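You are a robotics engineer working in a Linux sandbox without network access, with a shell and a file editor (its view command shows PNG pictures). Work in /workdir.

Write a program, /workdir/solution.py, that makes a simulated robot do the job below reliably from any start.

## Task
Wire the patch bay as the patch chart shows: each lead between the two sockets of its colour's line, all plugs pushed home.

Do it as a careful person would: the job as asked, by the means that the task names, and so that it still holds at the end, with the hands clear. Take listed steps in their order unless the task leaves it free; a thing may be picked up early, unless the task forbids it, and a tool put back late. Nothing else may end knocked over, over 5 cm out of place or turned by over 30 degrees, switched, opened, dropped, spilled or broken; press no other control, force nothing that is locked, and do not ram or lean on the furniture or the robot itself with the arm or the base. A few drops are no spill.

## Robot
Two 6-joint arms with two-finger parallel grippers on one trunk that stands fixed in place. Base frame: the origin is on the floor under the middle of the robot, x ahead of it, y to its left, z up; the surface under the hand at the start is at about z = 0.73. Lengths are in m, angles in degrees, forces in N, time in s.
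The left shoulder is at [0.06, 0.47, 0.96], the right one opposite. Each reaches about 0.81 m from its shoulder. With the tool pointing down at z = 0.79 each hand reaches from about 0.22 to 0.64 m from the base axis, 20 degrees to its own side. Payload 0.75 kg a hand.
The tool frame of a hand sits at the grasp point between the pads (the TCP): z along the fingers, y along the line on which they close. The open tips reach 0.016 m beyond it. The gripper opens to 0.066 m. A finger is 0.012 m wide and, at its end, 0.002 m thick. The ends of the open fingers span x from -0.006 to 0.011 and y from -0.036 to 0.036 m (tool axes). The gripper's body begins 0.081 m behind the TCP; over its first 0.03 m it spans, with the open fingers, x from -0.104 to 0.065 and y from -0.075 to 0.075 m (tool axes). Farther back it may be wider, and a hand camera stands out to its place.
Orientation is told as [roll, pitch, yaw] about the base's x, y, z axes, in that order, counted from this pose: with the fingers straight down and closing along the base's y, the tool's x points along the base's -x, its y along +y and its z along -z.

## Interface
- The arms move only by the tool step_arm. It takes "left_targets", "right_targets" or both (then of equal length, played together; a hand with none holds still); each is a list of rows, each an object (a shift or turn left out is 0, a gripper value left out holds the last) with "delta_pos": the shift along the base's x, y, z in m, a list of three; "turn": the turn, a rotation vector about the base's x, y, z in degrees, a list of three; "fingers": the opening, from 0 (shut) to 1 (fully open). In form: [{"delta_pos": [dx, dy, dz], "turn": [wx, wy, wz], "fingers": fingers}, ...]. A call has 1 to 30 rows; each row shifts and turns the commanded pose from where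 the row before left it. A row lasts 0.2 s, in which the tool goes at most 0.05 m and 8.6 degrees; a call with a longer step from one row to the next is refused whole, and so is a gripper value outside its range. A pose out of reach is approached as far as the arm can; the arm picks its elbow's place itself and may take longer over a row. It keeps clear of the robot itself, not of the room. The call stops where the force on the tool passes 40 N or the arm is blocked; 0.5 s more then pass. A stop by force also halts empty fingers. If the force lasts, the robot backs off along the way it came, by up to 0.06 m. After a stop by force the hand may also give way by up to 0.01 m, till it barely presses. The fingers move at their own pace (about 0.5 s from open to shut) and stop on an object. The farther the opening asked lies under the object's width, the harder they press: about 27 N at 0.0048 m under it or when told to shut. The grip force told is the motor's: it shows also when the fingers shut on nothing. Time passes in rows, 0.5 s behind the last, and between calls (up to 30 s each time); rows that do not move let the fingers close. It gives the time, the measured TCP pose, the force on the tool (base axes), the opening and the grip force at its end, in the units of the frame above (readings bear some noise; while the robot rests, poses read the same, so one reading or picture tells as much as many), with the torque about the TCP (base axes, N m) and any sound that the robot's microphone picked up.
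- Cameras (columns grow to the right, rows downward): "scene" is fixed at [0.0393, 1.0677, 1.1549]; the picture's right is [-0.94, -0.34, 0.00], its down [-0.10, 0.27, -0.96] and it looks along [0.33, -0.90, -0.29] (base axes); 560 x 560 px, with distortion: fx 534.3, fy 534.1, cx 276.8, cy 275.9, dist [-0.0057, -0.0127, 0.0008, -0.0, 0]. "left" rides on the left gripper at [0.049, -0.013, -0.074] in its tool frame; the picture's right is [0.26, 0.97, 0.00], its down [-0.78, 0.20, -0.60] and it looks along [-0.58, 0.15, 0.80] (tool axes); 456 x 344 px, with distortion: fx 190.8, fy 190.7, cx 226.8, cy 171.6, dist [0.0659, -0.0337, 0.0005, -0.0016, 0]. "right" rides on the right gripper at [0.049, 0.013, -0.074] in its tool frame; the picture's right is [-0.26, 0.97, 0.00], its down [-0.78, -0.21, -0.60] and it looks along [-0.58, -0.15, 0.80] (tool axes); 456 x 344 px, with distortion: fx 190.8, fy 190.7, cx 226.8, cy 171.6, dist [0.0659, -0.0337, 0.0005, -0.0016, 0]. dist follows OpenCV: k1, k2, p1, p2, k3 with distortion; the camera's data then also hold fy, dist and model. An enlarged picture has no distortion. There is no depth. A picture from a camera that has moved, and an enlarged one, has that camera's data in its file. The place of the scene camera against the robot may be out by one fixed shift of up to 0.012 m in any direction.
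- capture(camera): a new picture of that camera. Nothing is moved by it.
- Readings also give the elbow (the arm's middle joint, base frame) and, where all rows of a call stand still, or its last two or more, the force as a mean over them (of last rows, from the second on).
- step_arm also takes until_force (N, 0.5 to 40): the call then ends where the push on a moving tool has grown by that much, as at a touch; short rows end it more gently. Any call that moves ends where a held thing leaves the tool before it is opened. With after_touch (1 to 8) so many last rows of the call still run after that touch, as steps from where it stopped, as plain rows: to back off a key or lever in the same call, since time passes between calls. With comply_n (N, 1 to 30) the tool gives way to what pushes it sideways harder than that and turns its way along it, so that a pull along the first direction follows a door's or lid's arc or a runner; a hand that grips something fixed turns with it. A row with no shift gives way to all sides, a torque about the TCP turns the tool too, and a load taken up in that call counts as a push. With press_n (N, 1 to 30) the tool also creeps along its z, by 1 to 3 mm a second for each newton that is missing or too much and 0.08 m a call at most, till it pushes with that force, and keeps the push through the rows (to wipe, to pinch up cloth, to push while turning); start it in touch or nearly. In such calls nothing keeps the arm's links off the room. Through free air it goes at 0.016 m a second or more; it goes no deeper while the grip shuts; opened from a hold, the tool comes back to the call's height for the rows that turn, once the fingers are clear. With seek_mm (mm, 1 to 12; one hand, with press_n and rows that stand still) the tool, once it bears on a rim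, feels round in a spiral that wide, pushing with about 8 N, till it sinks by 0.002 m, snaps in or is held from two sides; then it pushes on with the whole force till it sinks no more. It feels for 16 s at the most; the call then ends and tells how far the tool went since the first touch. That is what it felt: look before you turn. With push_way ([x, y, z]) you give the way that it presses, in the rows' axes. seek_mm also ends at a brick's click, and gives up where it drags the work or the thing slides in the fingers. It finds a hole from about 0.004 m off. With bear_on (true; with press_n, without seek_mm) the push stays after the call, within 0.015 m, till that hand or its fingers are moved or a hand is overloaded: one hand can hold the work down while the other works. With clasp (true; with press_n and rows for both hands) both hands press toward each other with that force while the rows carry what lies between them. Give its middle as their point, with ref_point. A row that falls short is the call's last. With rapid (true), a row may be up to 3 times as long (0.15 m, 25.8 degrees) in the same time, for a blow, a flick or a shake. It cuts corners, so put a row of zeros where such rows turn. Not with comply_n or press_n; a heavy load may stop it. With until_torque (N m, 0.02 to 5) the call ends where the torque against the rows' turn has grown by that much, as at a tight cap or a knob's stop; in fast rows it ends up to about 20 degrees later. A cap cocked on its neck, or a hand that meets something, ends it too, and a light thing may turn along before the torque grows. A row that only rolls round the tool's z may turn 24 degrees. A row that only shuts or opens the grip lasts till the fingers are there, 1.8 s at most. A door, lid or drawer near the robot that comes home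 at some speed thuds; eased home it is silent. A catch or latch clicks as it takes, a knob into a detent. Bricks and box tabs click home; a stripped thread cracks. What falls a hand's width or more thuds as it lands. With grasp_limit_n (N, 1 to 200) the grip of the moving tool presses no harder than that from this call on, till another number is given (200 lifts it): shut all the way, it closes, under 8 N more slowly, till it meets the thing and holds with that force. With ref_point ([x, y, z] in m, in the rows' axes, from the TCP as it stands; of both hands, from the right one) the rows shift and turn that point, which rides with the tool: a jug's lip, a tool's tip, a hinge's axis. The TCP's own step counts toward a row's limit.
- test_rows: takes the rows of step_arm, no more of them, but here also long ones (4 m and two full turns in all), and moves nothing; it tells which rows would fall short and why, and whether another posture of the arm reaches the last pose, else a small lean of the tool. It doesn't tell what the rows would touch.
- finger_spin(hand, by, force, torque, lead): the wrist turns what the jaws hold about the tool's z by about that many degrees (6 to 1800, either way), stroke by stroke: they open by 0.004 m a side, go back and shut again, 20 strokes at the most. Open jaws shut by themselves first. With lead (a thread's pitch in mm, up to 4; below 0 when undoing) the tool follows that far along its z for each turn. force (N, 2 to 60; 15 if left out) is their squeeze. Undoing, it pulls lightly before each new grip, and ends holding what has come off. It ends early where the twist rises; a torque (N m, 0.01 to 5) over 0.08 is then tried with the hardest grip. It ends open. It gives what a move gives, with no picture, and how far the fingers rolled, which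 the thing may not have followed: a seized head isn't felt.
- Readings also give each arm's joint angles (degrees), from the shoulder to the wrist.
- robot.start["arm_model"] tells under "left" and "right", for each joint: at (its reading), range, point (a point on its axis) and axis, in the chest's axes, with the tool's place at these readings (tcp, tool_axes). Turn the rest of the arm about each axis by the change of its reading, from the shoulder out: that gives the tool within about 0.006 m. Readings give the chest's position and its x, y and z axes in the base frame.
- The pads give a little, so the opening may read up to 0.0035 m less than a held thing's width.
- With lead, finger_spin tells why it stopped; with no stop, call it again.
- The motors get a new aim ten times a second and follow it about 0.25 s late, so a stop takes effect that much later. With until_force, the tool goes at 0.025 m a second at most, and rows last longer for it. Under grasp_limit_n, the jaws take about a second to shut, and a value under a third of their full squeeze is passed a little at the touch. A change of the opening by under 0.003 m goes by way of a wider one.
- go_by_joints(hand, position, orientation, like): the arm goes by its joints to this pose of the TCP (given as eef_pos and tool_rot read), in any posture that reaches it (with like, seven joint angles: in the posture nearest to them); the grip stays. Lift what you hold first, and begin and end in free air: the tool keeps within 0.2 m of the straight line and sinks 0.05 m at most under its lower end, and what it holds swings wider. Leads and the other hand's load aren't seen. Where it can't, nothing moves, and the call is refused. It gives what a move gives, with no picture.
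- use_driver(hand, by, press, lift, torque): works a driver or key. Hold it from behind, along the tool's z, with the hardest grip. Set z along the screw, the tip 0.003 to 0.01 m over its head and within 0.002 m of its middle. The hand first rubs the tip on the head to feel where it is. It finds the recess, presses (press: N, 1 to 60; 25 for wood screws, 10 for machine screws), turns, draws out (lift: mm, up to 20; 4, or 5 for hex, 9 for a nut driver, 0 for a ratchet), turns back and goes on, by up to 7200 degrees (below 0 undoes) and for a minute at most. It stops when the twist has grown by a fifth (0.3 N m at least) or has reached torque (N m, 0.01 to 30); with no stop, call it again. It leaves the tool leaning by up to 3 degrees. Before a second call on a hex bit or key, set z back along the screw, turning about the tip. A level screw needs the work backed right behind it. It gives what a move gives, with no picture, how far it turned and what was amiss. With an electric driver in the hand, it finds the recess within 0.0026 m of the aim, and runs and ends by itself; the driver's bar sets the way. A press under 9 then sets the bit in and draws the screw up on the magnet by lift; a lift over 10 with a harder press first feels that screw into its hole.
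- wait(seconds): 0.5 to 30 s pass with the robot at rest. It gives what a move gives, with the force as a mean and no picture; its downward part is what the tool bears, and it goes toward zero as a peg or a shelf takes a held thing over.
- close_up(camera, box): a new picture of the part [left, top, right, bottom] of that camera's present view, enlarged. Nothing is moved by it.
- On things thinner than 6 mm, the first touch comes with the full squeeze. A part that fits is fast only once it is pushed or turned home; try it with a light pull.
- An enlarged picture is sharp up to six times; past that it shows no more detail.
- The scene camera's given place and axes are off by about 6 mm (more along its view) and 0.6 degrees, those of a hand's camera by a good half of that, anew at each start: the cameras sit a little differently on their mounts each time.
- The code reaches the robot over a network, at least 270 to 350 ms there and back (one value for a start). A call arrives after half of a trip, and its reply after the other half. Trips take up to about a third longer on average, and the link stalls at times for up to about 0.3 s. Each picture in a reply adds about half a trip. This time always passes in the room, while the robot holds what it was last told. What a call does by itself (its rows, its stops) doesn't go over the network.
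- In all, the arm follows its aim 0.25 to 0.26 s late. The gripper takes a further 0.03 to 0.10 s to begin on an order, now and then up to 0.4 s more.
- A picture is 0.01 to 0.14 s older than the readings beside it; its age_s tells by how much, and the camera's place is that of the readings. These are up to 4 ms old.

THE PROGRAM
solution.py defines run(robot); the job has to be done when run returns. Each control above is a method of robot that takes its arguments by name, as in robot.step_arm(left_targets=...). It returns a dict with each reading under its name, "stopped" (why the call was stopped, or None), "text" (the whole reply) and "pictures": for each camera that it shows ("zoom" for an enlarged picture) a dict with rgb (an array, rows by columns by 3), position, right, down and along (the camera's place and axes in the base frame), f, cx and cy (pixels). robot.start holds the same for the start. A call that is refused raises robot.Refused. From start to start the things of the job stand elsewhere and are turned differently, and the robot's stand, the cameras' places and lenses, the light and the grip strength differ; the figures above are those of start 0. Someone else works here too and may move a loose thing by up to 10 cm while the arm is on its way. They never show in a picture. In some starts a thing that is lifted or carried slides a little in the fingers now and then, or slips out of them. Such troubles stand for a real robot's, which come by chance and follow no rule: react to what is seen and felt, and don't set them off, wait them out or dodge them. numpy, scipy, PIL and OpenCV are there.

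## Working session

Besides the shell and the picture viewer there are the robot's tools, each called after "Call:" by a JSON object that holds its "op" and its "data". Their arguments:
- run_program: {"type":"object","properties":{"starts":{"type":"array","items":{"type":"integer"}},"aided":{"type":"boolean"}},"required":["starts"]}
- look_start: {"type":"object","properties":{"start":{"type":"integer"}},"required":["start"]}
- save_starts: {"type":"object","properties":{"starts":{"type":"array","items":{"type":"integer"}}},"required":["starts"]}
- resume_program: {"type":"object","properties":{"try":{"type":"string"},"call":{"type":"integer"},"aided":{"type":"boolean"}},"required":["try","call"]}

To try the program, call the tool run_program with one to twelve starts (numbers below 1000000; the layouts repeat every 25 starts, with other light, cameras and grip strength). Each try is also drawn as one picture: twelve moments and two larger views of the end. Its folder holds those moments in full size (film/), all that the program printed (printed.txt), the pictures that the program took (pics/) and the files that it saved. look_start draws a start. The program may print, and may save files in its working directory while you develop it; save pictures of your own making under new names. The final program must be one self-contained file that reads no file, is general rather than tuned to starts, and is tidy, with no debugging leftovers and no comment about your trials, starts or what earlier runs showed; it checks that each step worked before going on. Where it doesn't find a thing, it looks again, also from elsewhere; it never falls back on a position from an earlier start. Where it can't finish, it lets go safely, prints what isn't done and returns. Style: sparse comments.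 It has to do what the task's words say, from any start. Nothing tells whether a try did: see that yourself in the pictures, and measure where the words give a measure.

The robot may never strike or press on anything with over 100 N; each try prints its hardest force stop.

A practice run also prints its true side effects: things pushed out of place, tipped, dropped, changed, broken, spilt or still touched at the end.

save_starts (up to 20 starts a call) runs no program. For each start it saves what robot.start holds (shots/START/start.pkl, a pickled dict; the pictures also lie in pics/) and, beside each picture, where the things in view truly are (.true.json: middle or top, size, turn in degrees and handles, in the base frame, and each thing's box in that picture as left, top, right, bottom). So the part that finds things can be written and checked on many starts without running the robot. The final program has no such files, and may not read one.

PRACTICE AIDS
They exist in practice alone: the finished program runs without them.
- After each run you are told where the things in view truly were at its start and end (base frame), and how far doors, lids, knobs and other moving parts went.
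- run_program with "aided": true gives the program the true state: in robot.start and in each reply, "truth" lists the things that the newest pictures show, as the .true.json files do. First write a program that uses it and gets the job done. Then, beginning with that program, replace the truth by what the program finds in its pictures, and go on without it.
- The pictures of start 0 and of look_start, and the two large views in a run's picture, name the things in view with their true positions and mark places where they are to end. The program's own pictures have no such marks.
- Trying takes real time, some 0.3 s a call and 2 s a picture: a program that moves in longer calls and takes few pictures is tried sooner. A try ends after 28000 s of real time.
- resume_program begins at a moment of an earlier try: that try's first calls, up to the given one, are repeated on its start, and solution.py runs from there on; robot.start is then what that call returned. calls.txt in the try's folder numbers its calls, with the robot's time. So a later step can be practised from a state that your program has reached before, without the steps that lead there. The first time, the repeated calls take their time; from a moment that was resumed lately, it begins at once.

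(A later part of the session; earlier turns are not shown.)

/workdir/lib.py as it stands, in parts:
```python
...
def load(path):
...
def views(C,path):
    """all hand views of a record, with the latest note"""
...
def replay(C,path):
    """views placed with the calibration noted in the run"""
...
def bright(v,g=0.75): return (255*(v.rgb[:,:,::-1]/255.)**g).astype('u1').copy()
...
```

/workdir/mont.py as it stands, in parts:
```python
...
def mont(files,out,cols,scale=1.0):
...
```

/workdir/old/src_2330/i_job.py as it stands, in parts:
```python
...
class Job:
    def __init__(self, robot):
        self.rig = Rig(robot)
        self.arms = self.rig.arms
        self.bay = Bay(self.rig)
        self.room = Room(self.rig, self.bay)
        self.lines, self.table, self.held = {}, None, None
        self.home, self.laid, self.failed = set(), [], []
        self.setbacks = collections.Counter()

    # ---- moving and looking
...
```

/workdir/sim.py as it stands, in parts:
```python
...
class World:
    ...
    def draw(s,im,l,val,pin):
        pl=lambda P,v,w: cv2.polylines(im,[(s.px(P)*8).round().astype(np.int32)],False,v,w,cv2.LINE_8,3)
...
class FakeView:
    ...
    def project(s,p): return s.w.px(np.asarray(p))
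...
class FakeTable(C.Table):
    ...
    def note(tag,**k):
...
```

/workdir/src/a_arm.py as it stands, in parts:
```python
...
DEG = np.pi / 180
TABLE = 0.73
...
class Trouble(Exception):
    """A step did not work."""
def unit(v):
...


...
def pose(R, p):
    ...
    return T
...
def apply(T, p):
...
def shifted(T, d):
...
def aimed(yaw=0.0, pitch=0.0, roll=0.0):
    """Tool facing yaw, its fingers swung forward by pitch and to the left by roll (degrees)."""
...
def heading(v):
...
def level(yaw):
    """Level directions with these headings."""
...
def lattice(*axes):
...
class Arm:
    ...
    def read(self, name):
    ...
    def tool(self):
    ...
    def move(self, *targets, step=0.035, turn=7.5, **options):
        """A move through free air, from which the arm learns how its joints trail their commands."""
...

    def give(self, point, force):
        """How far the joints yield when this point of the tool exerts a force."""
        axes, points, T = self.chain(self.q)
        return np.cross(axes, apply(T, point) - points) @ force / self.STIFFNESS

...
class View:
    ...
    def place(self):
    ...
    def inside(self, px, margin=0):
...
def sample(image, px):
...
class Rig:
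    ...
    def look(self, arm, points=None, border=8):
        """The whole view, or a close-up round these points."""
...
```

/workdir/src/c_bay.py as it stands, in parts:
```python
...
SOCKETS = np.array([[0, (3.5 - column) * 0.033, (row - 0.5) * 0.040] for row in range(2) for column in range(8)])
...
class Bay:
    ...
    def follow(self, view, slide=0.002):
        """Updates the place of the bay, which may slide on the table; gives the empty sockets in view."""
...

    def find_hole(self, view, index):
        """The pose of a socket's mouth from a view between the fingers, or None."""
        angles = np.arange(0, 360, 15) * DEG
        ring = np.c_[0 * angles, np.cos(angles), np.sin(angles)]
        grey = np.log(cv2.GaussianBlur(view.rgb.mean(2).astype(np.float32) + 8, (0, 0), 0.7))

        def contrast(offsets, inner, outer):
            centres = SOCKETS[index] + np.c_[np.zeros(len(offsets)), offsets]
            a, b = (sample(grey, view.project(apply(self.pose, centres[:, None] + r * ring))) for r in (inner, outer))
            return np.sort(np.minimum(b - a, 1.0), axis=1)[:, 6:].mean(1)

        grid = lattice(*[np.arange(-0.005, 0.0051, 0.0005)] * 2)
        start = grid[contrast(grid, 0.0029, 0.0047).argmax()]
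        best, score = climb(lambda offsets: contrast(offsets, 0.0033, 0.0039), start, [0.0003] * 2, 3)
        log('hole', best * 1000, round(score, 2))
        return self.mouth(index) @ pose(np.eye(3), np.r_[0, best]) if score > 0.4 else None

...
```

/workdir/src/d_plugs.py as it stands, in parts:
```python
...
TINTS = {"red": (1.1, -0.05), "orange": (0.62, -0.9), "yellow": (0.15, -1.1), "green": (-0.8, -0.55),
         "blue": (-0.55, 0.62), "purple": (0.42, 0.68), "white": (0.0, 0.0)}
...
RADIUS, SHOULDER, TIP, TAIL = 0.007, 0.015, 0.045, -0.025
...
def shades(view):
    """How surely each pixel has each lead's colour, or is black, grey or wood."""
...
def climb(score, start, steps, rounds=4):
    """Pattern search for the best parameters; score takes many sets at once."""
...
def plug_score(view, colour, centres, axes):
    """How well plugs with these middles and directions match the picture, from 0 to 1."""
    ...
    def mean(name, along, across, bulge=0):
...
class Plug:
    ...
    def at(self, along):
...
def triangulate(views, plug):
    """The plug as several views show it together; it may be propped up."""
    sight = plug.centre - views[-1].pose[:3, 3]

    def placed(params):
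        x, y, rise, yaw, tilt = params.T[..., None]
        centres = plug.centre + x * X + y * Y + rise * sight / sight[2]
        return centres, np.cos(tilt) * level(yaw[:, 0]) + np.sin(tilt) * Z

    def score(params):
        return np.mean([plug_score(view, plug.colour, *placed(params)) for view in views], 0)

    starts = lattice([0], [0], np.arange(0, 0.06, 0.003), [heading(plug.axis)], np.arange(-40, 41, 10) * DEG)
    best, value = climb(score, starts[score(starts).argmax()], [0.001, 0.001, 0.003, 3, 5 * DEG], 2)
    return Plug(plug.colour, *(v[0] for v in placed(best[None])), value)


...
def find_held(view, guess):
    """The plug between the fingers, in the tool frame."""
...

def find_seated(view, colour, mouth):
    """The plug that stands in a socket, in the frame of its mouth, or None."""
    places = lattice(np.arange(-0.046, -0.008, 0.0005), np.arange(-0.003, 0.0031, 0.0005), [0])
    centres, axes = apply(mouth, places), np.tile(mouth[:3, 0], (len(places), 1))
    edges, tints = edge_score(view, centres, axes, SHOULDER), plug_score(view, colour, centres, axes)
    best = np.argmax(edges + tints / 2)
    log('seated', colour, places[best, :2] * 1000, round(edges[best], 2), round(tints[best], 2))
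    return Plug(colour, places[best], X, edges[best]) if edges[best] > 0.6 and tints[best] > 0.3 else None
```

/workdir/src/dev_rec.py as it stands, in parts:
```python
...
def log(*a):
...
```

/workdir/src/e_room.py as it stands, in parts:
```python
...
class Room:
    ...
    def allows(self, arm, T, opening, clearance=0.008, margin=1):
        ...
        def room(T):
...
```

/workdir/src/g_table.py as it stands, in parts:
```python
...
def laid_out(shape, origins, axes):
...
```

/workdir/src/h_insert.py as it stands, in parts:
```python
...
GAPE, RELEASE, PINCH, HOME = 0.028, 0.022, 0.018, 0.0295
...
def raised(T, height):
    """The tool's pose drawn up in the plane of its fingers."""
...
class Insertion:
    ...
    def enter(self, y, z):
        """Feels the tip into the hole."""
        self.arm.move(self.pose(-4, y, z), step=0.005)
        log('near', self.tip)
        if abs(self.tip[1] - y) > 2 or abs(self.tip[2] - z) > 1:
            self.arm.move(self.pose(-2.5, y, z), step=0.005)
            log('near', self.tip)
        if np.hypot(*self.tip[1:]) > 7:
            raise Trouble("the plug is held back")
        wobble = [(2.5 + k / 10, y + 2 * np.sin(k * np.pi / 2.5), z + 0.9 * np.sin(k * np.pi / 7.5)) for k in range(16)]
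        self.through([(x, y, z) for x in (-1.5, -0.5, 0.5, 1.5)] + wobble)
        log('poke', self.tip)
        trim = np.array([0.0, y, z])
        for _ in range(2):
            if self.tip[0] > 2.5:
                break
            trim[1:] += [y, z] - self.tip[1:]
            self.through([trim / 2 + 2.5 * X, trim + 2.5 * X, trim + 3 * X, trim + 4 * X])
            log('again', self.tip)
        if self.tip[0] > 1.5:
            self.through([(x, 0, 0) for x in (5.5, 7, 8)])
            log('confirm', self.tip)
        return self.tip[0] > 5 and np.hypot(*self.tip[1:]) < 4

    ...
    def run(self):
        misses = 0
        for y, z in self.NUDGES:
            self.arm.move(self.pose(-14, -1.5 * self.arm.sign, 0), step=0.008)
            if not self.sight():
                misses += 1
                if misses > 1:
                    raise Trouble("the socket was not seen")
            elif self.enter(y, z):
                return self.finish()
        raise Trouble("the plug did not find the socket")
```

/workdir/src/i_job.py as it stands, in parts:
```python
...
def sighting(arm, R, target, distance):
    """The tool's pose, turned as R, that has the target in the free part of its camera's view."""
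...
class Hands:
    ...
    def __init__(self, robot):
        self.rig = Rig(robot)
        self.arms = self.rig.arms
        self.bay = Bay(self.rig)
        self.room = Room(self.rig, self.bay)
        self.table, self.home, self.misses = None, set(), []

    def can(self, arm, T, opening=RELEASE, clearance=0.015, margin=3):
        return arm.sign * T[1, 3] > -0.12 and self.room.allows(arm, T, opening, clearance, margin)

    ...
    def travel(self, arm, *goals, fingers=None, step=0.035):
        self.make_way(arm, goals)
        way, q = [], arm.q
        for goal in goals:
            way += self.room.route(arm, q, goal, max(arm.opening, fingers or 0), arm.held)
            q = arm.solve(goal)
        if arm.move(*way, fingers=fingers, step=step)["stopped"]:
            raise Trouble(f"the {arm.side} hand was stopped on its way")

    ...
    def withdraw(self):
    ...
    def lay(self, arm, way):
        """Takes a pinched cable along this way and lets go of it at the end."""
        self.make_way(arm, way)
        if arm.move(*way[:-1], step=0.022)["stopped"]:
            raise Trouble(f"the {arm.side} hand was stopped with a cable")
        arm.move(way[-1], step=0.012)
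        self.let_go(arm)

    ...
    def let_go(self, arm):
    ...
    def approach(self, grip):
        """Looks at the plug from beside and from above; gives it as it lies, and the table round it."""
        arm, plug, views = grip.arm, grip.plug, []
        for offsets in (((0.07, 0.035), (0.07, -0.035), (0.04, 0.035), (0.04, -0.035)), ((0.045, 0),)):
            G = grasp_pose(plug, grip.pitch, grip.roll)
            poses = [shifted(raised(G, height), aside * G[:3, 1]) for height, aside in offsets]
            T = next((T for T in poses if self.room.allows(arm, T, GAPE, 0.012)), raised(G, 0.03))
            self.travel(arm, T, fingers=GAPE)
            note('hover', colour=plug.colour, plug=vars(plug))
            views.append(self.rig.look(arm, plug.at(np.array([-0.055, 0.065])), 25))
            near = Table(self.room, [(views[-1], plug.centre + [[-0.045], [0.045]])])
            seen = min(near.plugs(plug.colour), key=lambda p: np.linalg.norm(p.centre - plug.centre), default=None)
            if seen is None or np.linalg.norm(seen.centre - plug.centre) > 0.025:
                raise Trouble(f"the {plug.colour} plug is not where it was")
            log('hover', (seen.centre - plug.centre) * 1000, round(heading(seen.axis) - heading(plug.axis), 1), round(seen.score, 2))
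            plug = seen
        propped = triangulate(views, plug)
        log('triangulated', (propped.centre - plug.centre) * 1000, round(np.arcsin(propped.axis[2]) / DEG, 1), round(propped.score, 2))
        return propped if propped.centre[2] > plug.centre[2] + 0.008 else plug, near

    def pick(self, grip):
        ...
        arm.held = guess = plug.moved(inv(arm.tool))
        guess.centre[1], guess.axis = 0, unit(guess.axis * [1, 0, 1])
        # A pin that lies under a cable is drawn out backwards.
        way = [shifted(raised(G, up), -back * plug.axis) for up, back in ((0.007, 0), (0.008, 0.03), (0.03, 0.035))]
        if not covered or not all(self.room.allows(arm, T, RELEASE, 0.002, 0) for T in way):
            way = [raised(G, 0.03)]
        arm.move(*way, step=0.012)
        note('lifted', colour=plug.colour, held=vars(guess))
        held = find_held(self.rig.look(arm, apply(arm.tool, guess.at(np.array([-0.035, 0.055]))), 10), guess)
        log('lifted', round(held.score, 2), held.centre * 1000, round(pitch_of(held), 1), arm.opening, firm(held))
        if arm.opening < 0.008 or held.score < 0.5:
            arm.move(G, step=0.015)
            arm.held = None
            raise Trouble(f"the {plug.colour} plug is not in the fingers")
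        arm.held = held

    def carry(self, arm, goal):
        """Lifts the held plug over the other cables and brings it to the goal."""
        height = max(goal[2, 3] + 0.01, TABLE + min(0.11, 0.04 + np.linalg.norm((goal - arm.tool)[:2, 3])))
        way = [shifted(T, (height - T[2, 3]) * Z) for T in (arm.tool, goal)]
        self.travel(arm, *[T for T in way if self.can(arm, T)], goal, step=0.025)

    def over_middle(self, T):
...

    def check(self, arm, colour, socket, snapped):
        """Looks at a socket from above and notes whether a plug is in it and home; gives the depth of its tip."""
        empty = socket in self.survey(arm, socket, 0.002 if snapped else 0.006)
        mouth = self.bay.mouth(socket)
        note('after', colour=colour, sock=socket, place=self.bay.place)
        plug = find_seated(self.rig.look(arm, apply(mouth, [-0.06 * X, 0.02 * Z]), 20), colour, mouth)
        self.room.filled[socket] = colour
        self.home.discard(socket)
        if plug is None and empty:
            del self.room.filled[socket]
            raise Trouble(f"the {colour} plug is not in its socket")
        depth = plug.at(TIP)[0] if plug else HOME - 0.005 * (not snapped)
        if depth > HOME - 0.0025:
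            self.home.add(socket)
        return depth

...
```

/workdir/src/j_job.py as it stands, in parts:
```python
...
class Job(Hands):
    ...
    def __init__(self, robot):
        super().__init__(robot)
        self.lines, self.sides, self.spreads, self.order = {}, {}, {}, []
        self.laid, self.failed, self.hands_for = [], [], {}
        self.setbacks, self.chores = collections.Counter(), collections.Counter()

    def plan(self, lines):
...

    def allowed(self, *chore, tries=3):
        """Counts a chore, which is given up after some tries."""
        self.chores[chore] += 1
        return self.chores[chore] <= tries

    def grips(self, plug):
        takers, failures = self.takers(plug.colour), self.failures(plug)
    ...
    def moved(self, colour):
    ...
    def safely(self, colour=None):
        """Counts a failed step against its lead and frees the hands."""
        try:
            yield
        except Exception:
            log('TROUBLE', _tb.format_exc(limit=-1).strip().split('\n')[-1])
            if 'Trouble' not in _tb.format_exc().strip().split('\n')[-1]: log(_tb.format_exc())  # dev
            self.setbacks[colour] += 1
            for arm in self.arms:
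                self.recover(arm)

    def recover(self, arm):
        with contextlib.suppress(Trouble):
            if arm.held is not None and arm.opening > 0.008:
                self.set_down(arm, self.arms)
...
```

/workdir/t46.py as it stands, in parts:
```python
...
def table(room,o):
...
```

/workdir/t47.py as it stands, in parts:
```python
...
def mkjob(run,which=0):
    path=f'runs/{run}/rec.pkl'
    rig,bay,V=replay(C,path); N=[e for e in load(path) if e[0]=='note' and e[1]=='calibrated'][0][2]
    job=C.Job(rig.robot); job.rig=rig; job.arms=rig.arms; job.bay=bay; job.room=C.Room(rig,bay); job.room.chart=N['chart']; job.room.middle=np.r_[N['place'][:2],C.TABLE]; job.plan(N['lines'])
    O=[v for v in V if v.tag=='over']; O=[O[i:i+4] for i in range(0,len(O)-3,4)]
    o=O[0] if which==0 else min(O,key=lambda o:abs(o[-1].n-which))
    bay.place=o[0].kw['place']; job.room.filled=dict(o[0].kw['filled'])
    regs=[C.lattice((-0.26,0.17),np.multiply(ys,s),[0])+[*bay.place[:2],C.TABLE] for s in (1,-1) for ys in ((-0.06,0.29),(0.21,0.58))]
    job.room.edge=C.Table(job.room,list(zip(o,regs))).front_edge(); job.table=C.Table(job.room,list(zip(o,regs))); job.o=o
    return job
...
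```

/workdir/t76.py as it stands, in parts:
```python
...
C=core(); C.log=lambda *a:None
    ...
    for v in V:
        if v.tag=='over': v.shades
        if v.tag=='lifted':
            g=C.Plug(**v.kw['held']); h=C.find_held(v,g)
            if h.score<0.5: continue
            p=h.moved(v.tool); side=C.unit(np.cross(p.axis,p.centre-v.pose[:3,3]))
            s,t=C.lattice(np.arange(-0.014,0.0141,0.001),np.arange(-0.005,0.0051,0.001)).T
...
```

View /workdir/v/a.png

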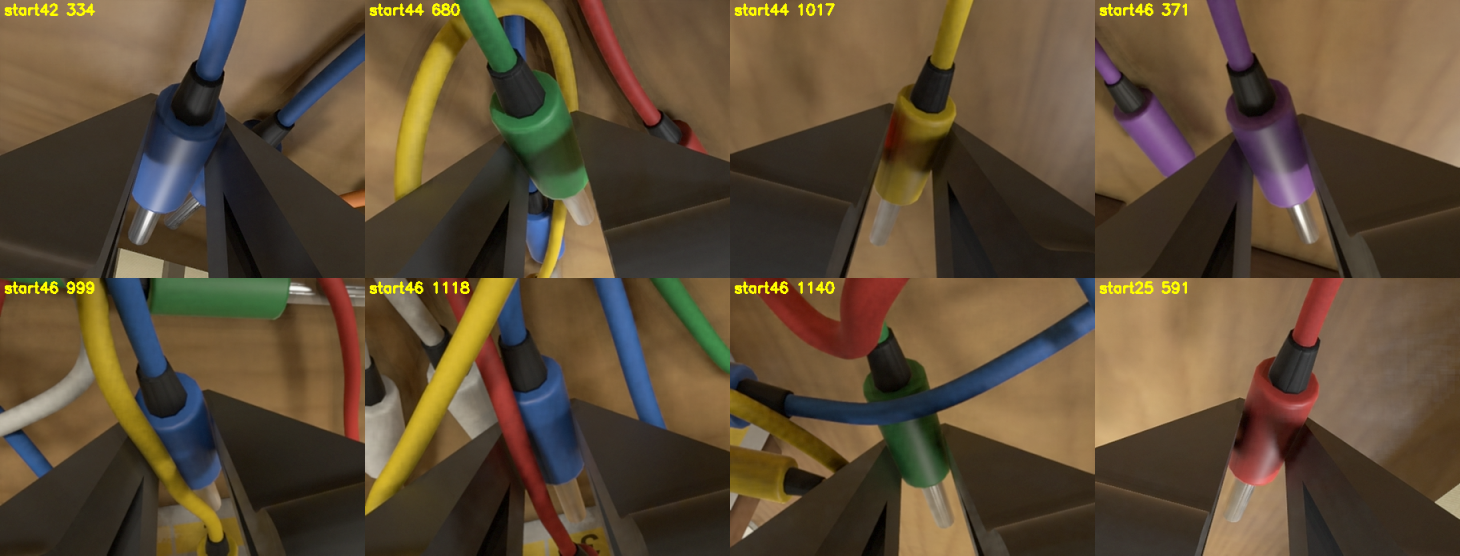

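```bash
cd /workdir && python3 - <<'EOF'
def sub(f,a,b,n=1):
    s=open(f).read(); assert s.count(a)>=1,(f,a); open(f,'w').write(s.replace(a,b,n))
sub('src/d_plugs.py','''def find_seated(''','''def find_snare(view, plug):
    """The way away from another cable that lies over this lifted plug, or None."""
    side = unit(np.cross(plug.axis, plug.centre - view.pose[:3, 3]))
    along, across = np.meshgrid(np.arange(-0.035, 0.02, 0.0005), np.arange(-0.02, 0.02, 0.0005))
    px = view.project(plug.at(along) + across[..., None] * side)
    body, beyond = (np.abs(along) < 0.014) & (np.abs(across) < 0.0055), (np.abs(across) > 0.009) | (along < -0.024)
    for colour in sorted(set(TINTS) - {plug.colour}):
        count, patches = cv2.connectedComponents(np.uint8(sample(view.shades[colour], px) > 0.5))
        for patch in (patches == k for k in range(1, count)):
            if patch[body].mean() > 0.05 and patch[beyond].sum() > 100:
                return -np.sign(across[patch & body].mean()) * unit(side * [1, 1, 0])
    return None


def find_seated(''')
sub('src/i_job.py','''        held = find_held(self.rig.look(arm, apply(arm.tool, guess.at(np.array([-0.035, 0.055]))), 10), guess)
''','''        view = self.rig.look(arm, apply(arm.tool, guess.at(np.array([-0.035, 0.055]))), 10)
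        held = find_held(view, guess)
''')
sub('src/i_job.py','''            raise Trouble(f"the {plug.colour} plug is not in the fingers")
        arm.held = held
''','''            raise Trouble(f"the {plug.colour} plug is not in the fingers")
        away = find_snare(view, held.moved(view.tool))
        if away is not None and self.allowed(plug.colour, "snared", tries=2):
            T = shifted(G, 0.025 * away + 0.002 * Z)
            arm.move(*([raised(T, 0.02), T] if self.room.allows(arm, T, RELEASE, 0.002, 0) else [G]), step=0.012)
            self.let_go(arm)
            raise Trouble(f"another cable was caught with the {plug.colour} plug")
        arm.held = held
''')
sub('src/j_job.py','''    def allowed(self, *chore, tries=3):
        """Counts a chore, which is given up after some tries."""
        self.chores[chore] += 1
        return self.chores[chore] <= tries

''','')
sub('src/i_job.py','''    def can(self, arm, T,''','''    def allowed(self, *chore, tries=3):
        """Counts a chore, which is given up after some tries."""
        self.chores[chore] += 1
        return self.chores[chore] <= tries

    def can(self, arm, T,''')
sub('src/i_job.py','''        self.table, self.home, self.misses = None, set(), []
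''','''        self.table, self.home, self.misses, self.chores = None, set(), [], collections.Counter()
''')
sub('src/j_job.py','''        self.setbacks, self.chores = collections.Counter(), collections.Counter()
''','''        self.setbacks = collections.Counter()
''')
s=open('t76.py').read()
i=s.index("            p=h.moved"); 
s=s[:i]+'''            a=C.find_snare(v,h.moved(v.tool))
            out.append(None if a is None else (v.n,g.colour,np.round(a@v.tool[:3,1],1)))
        v.__dict__.pop('shades',0); v.__dict__.pop('soft',0)
    print(run,len(out),[o for o in out if o],flush=True)
'''
open('t76.py','w').write(s.replace("        if v.tag=='over': v.shades\n","        if v.tag=='over' and v.n<100: v.shades\n"))
EOF
(python3 t76.py 016_start{25,33,34,35,41} 014_start{8,9,10,13,14} > /tmp/a.txt &  python3 t76.py 016_start{42,44,46,47,49} 014_start{0,2,4,6} > /tmp/b.txt; wait); cat /tmp/a.txt /tmp/b.txt
```

```text
016_start25 14 []
016_start33 15 []
016_start34 15 []
016_start35 16 []
016_start41 16 []
014_start8 10 []
014_start9 7 []
014_start10 20 []
014_start13 15 []
014_start14 14 []
016_start42 15 []
016_start44 17 [(645, 'green', np.float64(1.0))]
016_start46 27 [(999, 'blue', np.float64(1.0)), (1140, 'green', np.float64(0.9))]
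016_start47 17 []
016_start49 14 []
014_start0 10 []
014_start2 14 []
014_start4 14 []
014_start6 16 []
```

```bash
cd /workdir && cat > t78.py <<'EOF'
# force readings and tracking errors after moves with a load
import pickle,glob,numpy as np,sys,collections
from scipy.spatial.transform import Rotation
S=collections.defaultdict(list)
for path in sorted(glob.glob('runs/016_*/rec.pkl')):
    f=open(path,'rb'); tag='';n=-1; aim={}; L=[]
    while True:
        try: e=pickle.load(f)
        except Exception: break
        if e[0]!='note': e[2].pop('pictures',0)
        L.append(e)
    for i,(name,args,r) in enumerate(L):
        if name=='note': tag=args; continue
        n+=1
        if name=='start': aim={s:np.array(r[s+'_eef_pos']) for s in('left','right')}
        if name=='step_arm':
            s='left' if 'left_targets' in args else 'right'
            for row in args[s+'_targets']: aim[s]=aim[s]+row.get('delta_pos',[0,0,0])
            if r['stopped']: aim[s]=np.array(r[s+'_eef_pos'])
            F=np.array(r[s+'_force']); o=r[s+'_opening']; z=r[s+'_eef_pos'][2]; err=np.linalg.norm(aim[s]-r[s+'_eef_pos'])*1000
            kind='plug carry' if 0.008<o<0.0135 and tag in('lifted','landing') else 'cable' if o<0.0055 and z>0.755 else 'free' if o>0.03 else None
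            if kind: S[kind].append((round(np.linalg.norm(F),1),round(err,1),path[14:16],n))
for k,v in S.items():
    print(k,len(v),'F pct',np.percentile([a[0] for a in v],[50,90,99]),'err pct',np.percentile([a[1] for a in v],[50,90,99]))
    print('   F',[(float(a[0]),float(a[1]))+a[2:] for a in sorted(v)[::-1][:14]])
EOF
python3 t78.py
```

```text
free 975 F pct [ 7.6   13.6   19.078] err pct [ 6.    12.5   18.852]
   F [(22.8, 16.7, '33', 665), (21.0, 22.4, '47', 914), (20.8, 17.9, '49', 726), (20.3, 15.1, '46', 507), (20.1, 18.8, '49', 556), (20.0, 11.7, '35', 476), (19.9, 19.3, '49', 483), (19.7, 3.6, '47', 24), (19.5, 11.7, '25', 355), (19.3, 17.8, '41', 698), (19.0, 14.8, '47', 26), (18.6, 17.0, '47', 38), (18.5, 14.3, '34', 452), (18.5, 13.7, '34', 699)]
cable 571 F pct [ 8.6  15.8  21.56] err pct [ 7.2  11.5  21.03]
   F [(34.6, 32.8, '46', 1168), (23.0, 35.5, '46', 638), (23.0, 5.9, '49', 221), (22.3, 7.0, '49', 278), (21.8, 7.7, '46', 232), (21.7, 3.0, '25', 213), (21.5, 10.5, '49', 225), (21.2, 3.1, '42', 159), (20.4, 2.3, '25', 278), (20.3, 5.6, '35', 224), (20.0, 20.0, '49', 297), (20.0, 2.3, '34', 130), (19.9, 21.1, '49', 298), (18.9, 10.0, '47', 345)]
plug carry 444 F pct [ 9.3   14.27  19.757] err pct [ 7.45  11.97  21.256]
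   F [(34.7, 34.5, '46', 1001), (32.3, 50.2, '44', 647), (22.9, 7.4, '46', 794), (20.9, 21.6, '46', 1031), (19.8, 11.8, '42', 491), (19.7, 3.6, '25', 163), (19.0, 0.6, '35', 244), (18.7, 2.3, '34', 501), (18.2, 12.7, '47', 693), (17.7, 5.0, '46', 491), (17.1, 11.0, '46', 493), (17.1, 1.6, '34', 152), (17.0, 2.7, '35', 187), (16.9, 9.5, '49', 708)]
```

```bash
cd /workdir && python3 - <<'EOF'
def sub(f,a,b,n=1):
    s=open(f).read(); assert s.count(a)>=1,(f,a); open(f,'w').write(s.replace(a,b,n))
# held back
sub('src/a_arm.py','''    def give(self, point, force):''','''    def haul(self, *targets, **options):
        """A move with a lead in the fingers, which is taken back if the lead is caught somewhere."""
        start = self.tool
        stopped = self.move(*targets, **options)["stopped"]
        miss = np.linalg.norm((self.tool - targets[-1])[:3, 3])
        if miss > 0.009: log('haul miss', miss * 1000, self.read('force'))  # dev
        if stopped or miss > 0.02 or miss > 0.012 and np.linalg.norm(self.read("force")) > 26:
            if not stopped:
                self.move(*targets[-2::-1], start, **options)
            raise Trouble(f"the {self.side} hand was held back")

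    def give(self, point, force):''')
sub('src/i_job.py','''        if arm.move(*way, fingers=fingers, step=step)["stopped"]:
            raise''','''        if arm.opening < 0.015 and fingers is None:
            arm.haul(*way, step=step)
        elif arm.move(*way, fingers=fingers, step=step)["stopped"]:
            raise''')
sub('src/i_job.py','''        if arm.move(*way[:-1], step=0.022)["stopped"]:
            raise Trouble(f"the {arm.side} hand was stopped with a cable")
''','''        arm.haul(*way[:-1], step=0.022)
''')
sub('src/h_insert.py','''            self.arm.move(self.pose(-14, -1.5 * self.arm.sign, 0), step=0.008)''','''            self.arm.haul(self.pose(-14, -1.5 * self.arm.sign, 0), step=0.008)''')
sub('src/h_insert.py','''        self.arm.move(self.pose(-4, y, z), step=0.005)
''','''        self.arm.haul(self.pose(-4, y, z), step=0.005)
''')
# relocate
sub('src/c_bay.py','''    def find_hole(self, view, index):''','''    def relocate(self, view, filled):
        """Finds the bay by its holes and plugs if it has been pulled far from its place; tells whether it has."""
        def score(moves):
            turned = level((self.place[3] + moves[:, 2]) / DEG)
            origins = self.place[:3] + moves * [1, 1, 0]

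            def shade(name, k, *spots):
                points = laid_out(SOCKETS[k, :2] + spots, origins, turned) + SOCKETS[k, 2] * Z
                px = view.project(points).transpose(1, 0, 2)
                return (view.inside(px) * sample(view.shades[name], px)).mean(0)

            return sum(shade(filled[k], k, (-0.006, 0), (-0.015, 0), (-0.024, 0)) if k in filled
                       else shade("black", k, (0, 0)) * shade("white", k, (0, -0.012), (0, 0.012))
                       for k in range(len(SOCKETS)))

        shifts = lattice(np.arange(-0.1, 0.05, 0.003), np.arange(-0.1, 0.1, 0.003))
        sets = [np.c_[shifts, np.full(len(shifts), turn * DEG)] for turn in np.arange(-30, 31, 2)]
        start = max((moves[score(moves).argmax()] for moves in sets), key=lambda move: score(move[None])[0])
        (best, fit), (_, staying) = (climb(score, move, [0.002, 0.002, DEG], 2) for move in (start, np.zeros(3)))
        log('relocate', best * [1000, 1000, 1 / DEG], round(fit, 1), round(staying, 1))
        if fit < max(staying + 1, 7):
            return False
        self.place = self.place + np.insert(best, 2, 0)
        return True

    def find_hole(self, view, index):''')
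sub('src/i_job.py','''    def check(self, arm, colour, socket, snapped):''','''    def check_bay(self):
        """Looks whether the bay is still in its place."""
        self.withdraw()
        arm = self.arms[int(self.bay.place[1] < 0)]
        self.travel(arm, sighting(arm, aimed(-10 * arm.sign, 38), self.room.middle + 0.05 * Z, 0.29))
        note('bay', place=self.bay.place, filled=dict(self.room.filled))
        view = self.rig.look(arm, self.room.middle + lattice((-0.08, 0.02), (-0.2, 0.2), (0.03, 0.09)))
        self.bay.follow(view, 0.005 if self.bay.relocate(view, self.room.filled) else 0.002)

    def check(self, arm, colour, socket, snapped):''')
sub('src/j_job.py','''            for arm in self.arms:
                self.recover(arm)
''','''            for arm in self.arms:
                self.recover(arm)
            if self.lines:
                with contextlib.suppress(Trouble):
                    self.check_bay()
''')
# propped plugs
sub('src/d_plugs.py','''    starts = lattice([0], [0], np.arange(0, 0.06, 0.003), [heading(plug.axis)], np.arange(-40, 41, 10) * DEG)
''','''    rises = TABLE + RADIUS + np.arange(0, 0.06, 0.003) - plug.centre[2]
    starts = lattice([0], [0], rises, heading(plug.axis) + np.array([0, -10, 10]), np.arange(-40, 41, 10) * DEG)
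''')
sub('src/i_job.py','''                raise Trouble(f"the {plug.colour} plug is not where it was")
''','''                # It may lie higher, along the line on which it was seen before.
                before = max(views[:-1] or [view for view, _ in self.table.views],
                             key=lambda view: plug_score(view, plug.colour, plug.centre[None], plug.axis[None]))
                seen = triangulate([views[-1], before], plug)
                log('higher', seen.centre - plug.centre, seen.score)
                if seen.score < 0.6:
                    raise Trouble(f"the {plug.colour} plug is not where it was")
''')
sub('src/i_job.py','''        return propped if propped.centre[2] > plug.centre[2] + 0.008 else plug, near''','''        return propped if propped.centre[2] > TABLE + RADIUS + 0.008 else plug, near''')
EOF
grep -h -B3 "not where it was" runs/01[456]_*/log.txt | grep -v "plugs " | cut -c1-150; grep -l "not where it was" runs/01[456]_*/log.txt
```

```text
[343 t=746.4] berth blue [array([5.166, 4.847])]
[343 t=746.4] ===== white shift ('aside',) right 0 180 0 (np.float64(0.2000000000000245), 0, array([-0.07 , -0.49 , -0.054]), np.float64(90.0))
[345 t=769.5] cord 0.0 -30.0 -0.0
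[345 t=769.5] TROUBLE <run_path>.Trouble: the white cable is not where it was
--
[352 t=799.2] berth blue [array([ 6.962, 17.926])]
[352 t=799.2] ===== white shift ('aside',) right 8 180 0 (np.float64(1.3111111640930255), 0, array([-0.16 , -0.49 , -0.054]), np.float64(90.0))
[355 t=813.3] cord 0.0 -30.0 -0.0
[355 t=813.3] TROUBLE <run_path>.Trouble: the white cable is not where it was
--
[470 t=998.5] proper 2 ('right', 73, True)
[470 t=998.5] ===== white 3 right 73 22 10
[473 t=1029.2] TROUBLE <run_path>.Trouble: the white plug is not where it was
--
[725 t=1442.5] let go 0.0121 32.7
[734 t=1452.1] ===== green 10 right 1 22 0
[737 t=1461.1] TROUBLE <run_path>.Trouble: the green plug is not where it was
[744 t=1468.2] ===== green 10 left 24 22 0
[746 t=1474.5] TROUBLE <run_path>.Trouble: the green plug is not where it was
--
[899 t=1711.9] ===== blue 11 right 26 30 0
[902 t=1720.5] TROUBLE <run_path>.Trouble: the blue plug is not where it was
--
[917 t=1742.7] ===== green 10 right 47 15 0
[920 t=1751.2] TROUBLE <run_path>.Trouble: the green plug is not where it was
--
[931 t=1766.4] ===== blue 11 right 47 22 0
[934 t=1774.7] TROUBLE <run_path>.Trouble: the blue plug is not where it was
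--
[1123 t=2065.5] ===== green 10 left 20 22 0
[1125 t=2068.4] hover [0.25 0.25 0.  ] 0.0 0.66
[1127 t=2070.5] TROUBLE <run_path>.Trouble: the green plug is not where it was
--
[1137 t=2083.5] ===== green 10 left 35 30 0
[1139 t=2087.9] hover [-4.75  1.5   0.  ] 2.3 0.56
[1141 t=2089.7] TROUBLE <run_path>.Trouble: the green plug is not where it was
--
[431 t=890.0] proper 1 ('right', 70, True)
[431 t=890.0] ===== white 3 right 70 30 0
[433 t=900.9]    step_arm None ["right hand out of reach, approached as far as the arm can: row 25 (row 25: the arm would meet the robot's body; short
[434 t=900.9] TROUBLE <run_path>.Trouble: the white plug is not where it was
--
[456 t=934.0] proper 1 ('right', 12, True)
[456 t=934.0] ===== white 3 right 12 22 0
[459 t=943.7] TROUBLE <run_path>.Trouble: the white plug is not where it was
--
[470 t=959.0] proper 1 ('right', 92, True)
[470 t=959.0] TROUBLE white cannot be moved
[470 t=959.0] ===== white 3 right 92 22 -10
[473 t=972.4] TROUBLE <run_path>.Trouble: the white plug is not where it was
--
[522 t=1059.4] proper 0 None
[522 t=1059.4] ===== white 3 right 28 22 -10
[525 t=1069.0] TROUBLE <run_path>.Trouble: the white plug is not where it was
--
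[538 t=1087.0] proper 1 ('right', 43, True)
[538 t=1087.0] ===== white 3 right 43 30 0
[541 t=1096.3] TROUBLE <run_path>.Trouble: the white plug is not where it was
--
[641 t=1269.5]    step_arm stopped in row 3 (right hand): the held thing left the tool; the commanded pose is now the measured one []
[647 t=1274.5] ===== green 10 right 32 22 0
[649 t=1281.5] TROUBLE <run_path>.Trouble: the green plug is not where it was
--
[681 t=1332.2] let go 0.0029 33.0
[689 t=1340.5] ===== green 10 right 52 30 0
[691 t=1347.6] TROUBLE <run_path>.Trouble: the green plug is not where it was
--
[730 t=1406.2] let go 0.0001 25.5
[738 t=1413.6] ===== red 8 left 24 22 -10
[740 t=1421.0] TROUBLE <run_path>.Trouble: the red plug is not where it was
[746 t=1425.8] ===== red 8 right 24 22 0
[748 t=1433.2] TROUBLE <run_path>.Trouble: the red plug is not where it was
--
[762 t=1452.0] let go 0.0 25.1
[770 t=1459.8] ===== red 8 left 45 22 0
[772 t=1467.4] TROUBLE <run_path>.Trouble: the red plug is not where it was
--
[1209 t=2210.8] TROUBLE <run_path>.Trouble: the left hand was stopped on its way
[1215 t=2215.3] ===== yellow 9 left 31 15 0
[1217 t=2222.2] TROUBLE <run_path>.Trouble: the yellow plug is not where it was
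[1223 t=2226.7] ===== yellow 9 left 54 22 0
[1225 t=2233.5] TROUBLE <run_path>.Trouble: the yellow plug is not where it was
--
[1260 t=2286.1] let go 0.0 25.8
[1268 t=2292.3] ===== yellow 9 right 28 22 0
[1271 t=2302.3] TROUBLE <run_path>.Trouble: the yellow plug is not where it was
[1278 t=2310.3] ===== yellow 9 left 33 22 0
[1280 t=2317.1] hover [15.5   9.75  0.  ] -5.0 0.52
[1282 t=2319.4] TROUBLE <run_path>.Trouble: the yellow plug is not where it was
[1288 t=2324.3] ===== yellow 9 right 49 30 0
[1291 t=2334.8] TROUBLE <run_path>.Trouble: the yellow plug is not where it was
[1298 t=2343.3] ===== orange 12 right 11 22 0
[1300 t=2350.9] TROUBLE <run_path>.Trouble: the orange plug is not where it was
[1306 t=2356.1] ===== blue 11 left 44 22 0
[1308 t=2362.4] hover [20.75  7.25  0.  ] 0.7 0.67
[1310 t=2364.5] TROUBLE <run_path>.Trouble: the blue plug is not where it was
--
[1328 t=2393.3] let go 0.0125 33.2
[1337 t=2402.8] ===== orange 12 right 9 22 0
[1339 t=2410.4] TROUBLE <run_path>.Trouble: the orange plug is not where it was
--
[1349 t=2429.8] TROUBLE <run_path>.Trouble: the right hand was stopped on its way
[1356 t=2436.6] ===== green 10 right 2 22 0
[1359 t=2446.4] TROUBLE <run_path>.Trouble: the green plug is not where it was
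--
[1375 t=2470.1] ===== blue 11 right 49 22 0
[1378 t=2480.9] TROUBLE <run_path>.Trouble: the blue plug is not where it was
[1385 t=2490.4] ===== orange 12 right 34 15 0
[1387 t=2497.9] TROUBLE <run_path>.Trouble: the orange plug is not where it was
--
[1395 t=2508.6] ===== blue 11 right 60 15 0
[1398 t=2518.6] hover [ -6.   -15.25   0.  ] -29.5 0.5
[1400 t=2521.0] TROUBLE <run_path>.Trouble: the blue plug is not where it was
--
[1408 t=2535.6] TROUBLE <run_path>.Trouble: the right hand was stopped on its way
[1414 t=2539.2] ===== blue 11 left 51 22 0
[1416 t=2548.3] TROUBLE <run_path>.Trouble: the blue plug is not where it was
--
[1447 t=2604.1] ===== orange 12 right 55 30 0
[1449 t=2609.3] TROUBLE <run_path>.Trouble: the orange plug is not where it was
runs/014_start13/log.txt
runs/014_start9/log.txt
runs/016_start44/log.txt
runs/016_start46/log.txt
```

```bash
cd /workdir && cat > t79.py <<'EOF'
from t47 import *
ims=[]
run=sys.argv[1]; rig,bay,V=replay(C,f'runs/{run}/rec.pkl')
for n in map(int,sys.argv[2:]):
    v=next(v for v in V if v.n==n); O=[o for o in V if o.tag=='over' and o.n<n][-4:]
    plug=C.Plug(**v.kw['plug'])
    before=max(O,key=lambda view:C.plug_score(view,plug.colour,plug.centre[None],plug.axis[None]))
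    t=time.time(); p=C.triangulate([v,before],plug); print(n,p.centre-plug.centre,p.axis,p.score,time.time()-t)
    for w in (v,before):
        im=bright(w); draw(C,im,w,p); ims.append(im)
mont(ims,'v/a.png',4,1.0)
EOF
python3 t79.py 016_start44 737 746 902 920
cat > t80.py <<'EOF'
# relocate: on 'find' views with a displaced start, and on panel views
from t47 import *
C.log=lambda *a:print('    ',*a)
rng=np.random.default_rng(0)
for run in sys.argv[1:]:
    rig,bay,V=replay(C,f'runs/{run}/rec.pkl'); p0=bay.place.copy()
    for v in [v for v in V if v.tag=='find'][-2:]:
        for d in (np.zeros(4),np.r_[rng.uniform(-0.04,0.08),rng.uniform(-0.08,0.08),0,rng.uniform(-20,20)*DEG]):
            bay.place=p0+d; t=time.time(); r=bay.relocate(v,{}); print(run,v.n,d.round(3),r,((bay.place-p0)*1000).round(1),round(time.time()-t,1))
    A=[v for v in V if v.tag=='panel']; Os=[v for v in V if v.tag=='over']
    for v in A[3::4]:
        o=next((o for o in Os if o.n>v.n),None)
        if o is None: continue
        p1=o.kw['place']; d=np.r_[rng.uniform(-0.04,0.08),rng.uniform(-0.08,0.08),0,rng.uniform(-20,20)*DEG]
        bay.place=p1+d; r=bay.relocate(v,o.kw['filled']); print(run,v.n,len(o.kw['filled']),r,((bay.place-p1)*1000).round(1))
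EOF
python3 t80.py 016_start25
```

```text
737 [-0.006  0.014  0.031] [0.439 0.889 0.131] 0.7574326 0.16319966316223145
746 [-0.005  0.015  0.03 ] [0.27  0.845 0.462] 0.7832333 0.1409749984741211
902 [0. 0. 0.] [ 0.544  0.838 -0.044] 0.5797586 0.14428329467773438
920 [-0.009  0.027  0.036] [ 0.522  0.781 -0.342] 0.7055268 0.24509358406066895
     relocate [1. 0. 0.] 11.8 11.8
016_start25 4 [0. 0. 0. 0.] False [0. 0. 0. 0.] 2.0
     relocate [-35.   37.   18.5] 11.8 1.7
016_start25 4 [ 0.036 -0.037  0.    -0.32 ] True [1.4 0.2 0.  2.4] 2.1
     relocate [  1.  -33.    0.5] 11.7 13.1
016_start25 25 [0. 0. 0. 0.] False [0. 0. 0. 0.] 2.3
     relocate [ 39. -50. -16.] 13.1 0.0
016_start25 25 [-0.038  0.05   0.     0.288] True [1.  0.1 0.  8.9] 2.3
     relocate [-33.  -36.   -1.5] 9.6 0.6
016_start25 356 4 True [-0.2  0.7  0.   4.3]
     relocate [-73. -52.  21.] 10.2 1.0
016_start25 545 8 True [-0.8 -1.5  0.  19.4]
     relocate [-62.  73. -10.] 13.9 1.3
016_start25 676 12 True [  0.9  -1.6   0.  -14.2]
```

View /workdir/v/a.png

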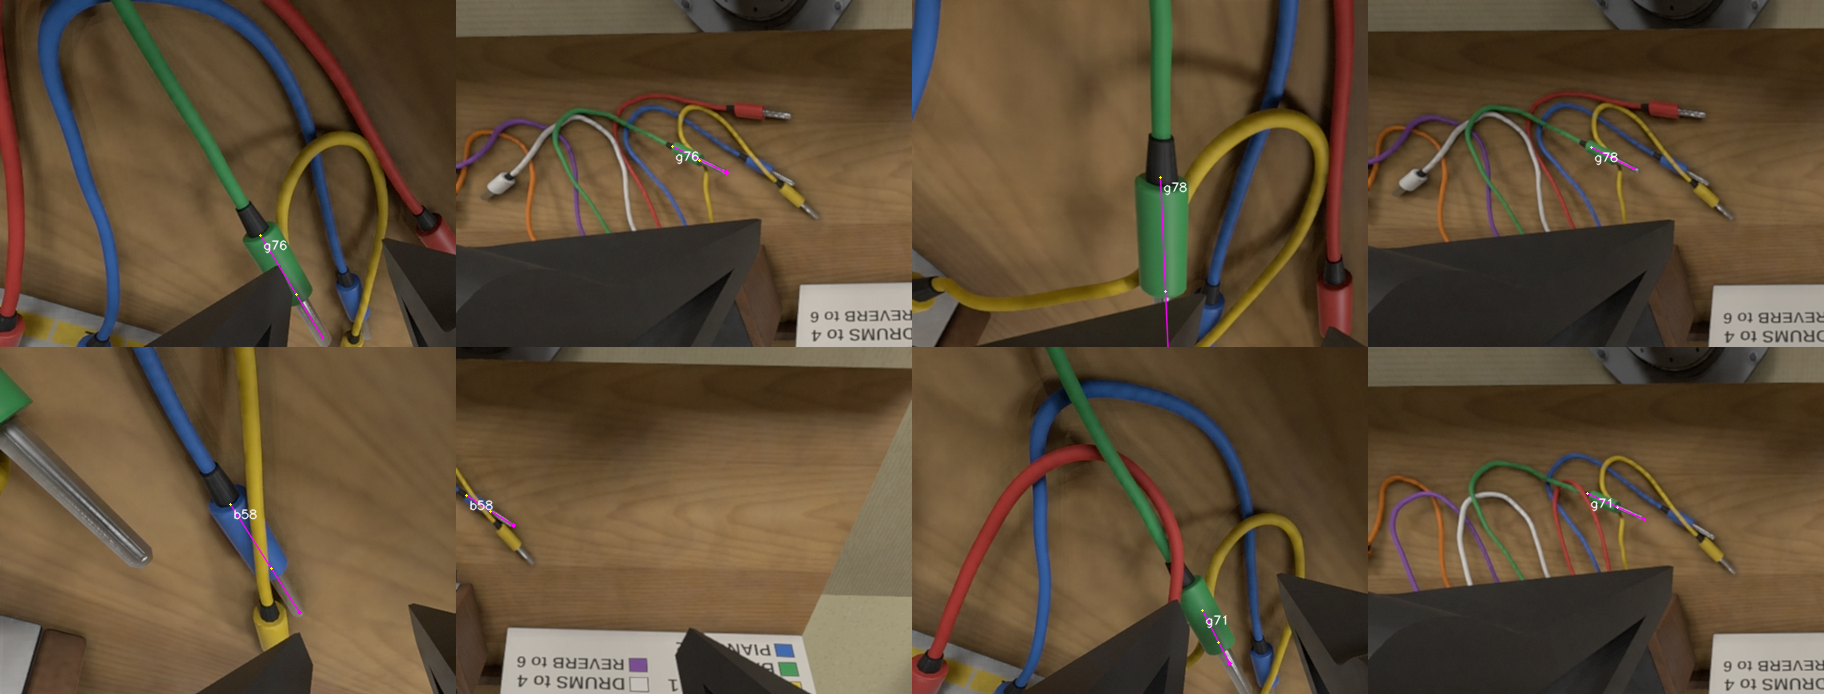

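```bash
cd /workdir && ls && wc -l src/*.py && cat mk.sh
```

```text
__pycache__
an1.py
an2.py
an3.py
an4.py
an5.py
an6.py
an7.py
dyn.pkl
fr.pkl
lib.py
mem.log
memlog.sh
mk.sh
mont.py
old
pics
plot.py
pnp.pkl
runs
s65.txt
shots
sim.py
sim_init.pkl
simall.sh
siminit.py
solution.py
src
start0
sumlog.py
t1.py
t10.py
t11.py
t12.py
t13.py
t14.py
t15.py
t16.py
t17.py
t18.py
t19.py
t2.py
t20.py
t21.py
t22.py
t23.py
t24.py
t25.py
t26.py
t27.py
t28.py
t29.py
t3.py
t30.py
t31.py
t32.py
t33.py
t34.py
t35.py
t36.py
t37.py
t38.py
t39.py
t4.py
t40.py
t41.py
t42.py
t43.py
t44.py
t45.py
t46.py
t47.py
t48.py
t49.py
t5.py
t50.py
t51.py
t52.py
t53.py
t54.py
t55.py
t56.py
t57.py
t58.py
t59.py
t6.py
t60.py
t61.py
t62.py
t63.py
t64.py
t65.py
t7.py
t70.py
t71.py
t72.py
t73.py
t74.py
t75.py
t76.py
t77.py
t78.py
t79.py
t8.py
t80.py
t9.py
top.py
v
   375 src/a_arm.py
    56 src/b_grid.py
   188 src/c_bay.py
   265 src/d_plugs.py
    32 src/dev_rec.py
   113 src/e_room.py
    40 src/f_chart.py
   214 src/g_table.py
   177 src/h_insert.py
   395 src/i_job.py
   446 src/j_job.py
    93 src/x_exp1.py
   107 src/x_exp2.py
    94 src/x_exp3.py
    11 src/x_full.py
    11 src/x_short.py
    31 src/x_survey.py
  2648 total
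#!/bin/bash
cd /workdir; cat src/[a-w]_*.py src/dev_rec.py src/$1.py > solution.py; python3 -m py_compile solution.py && echo built
```

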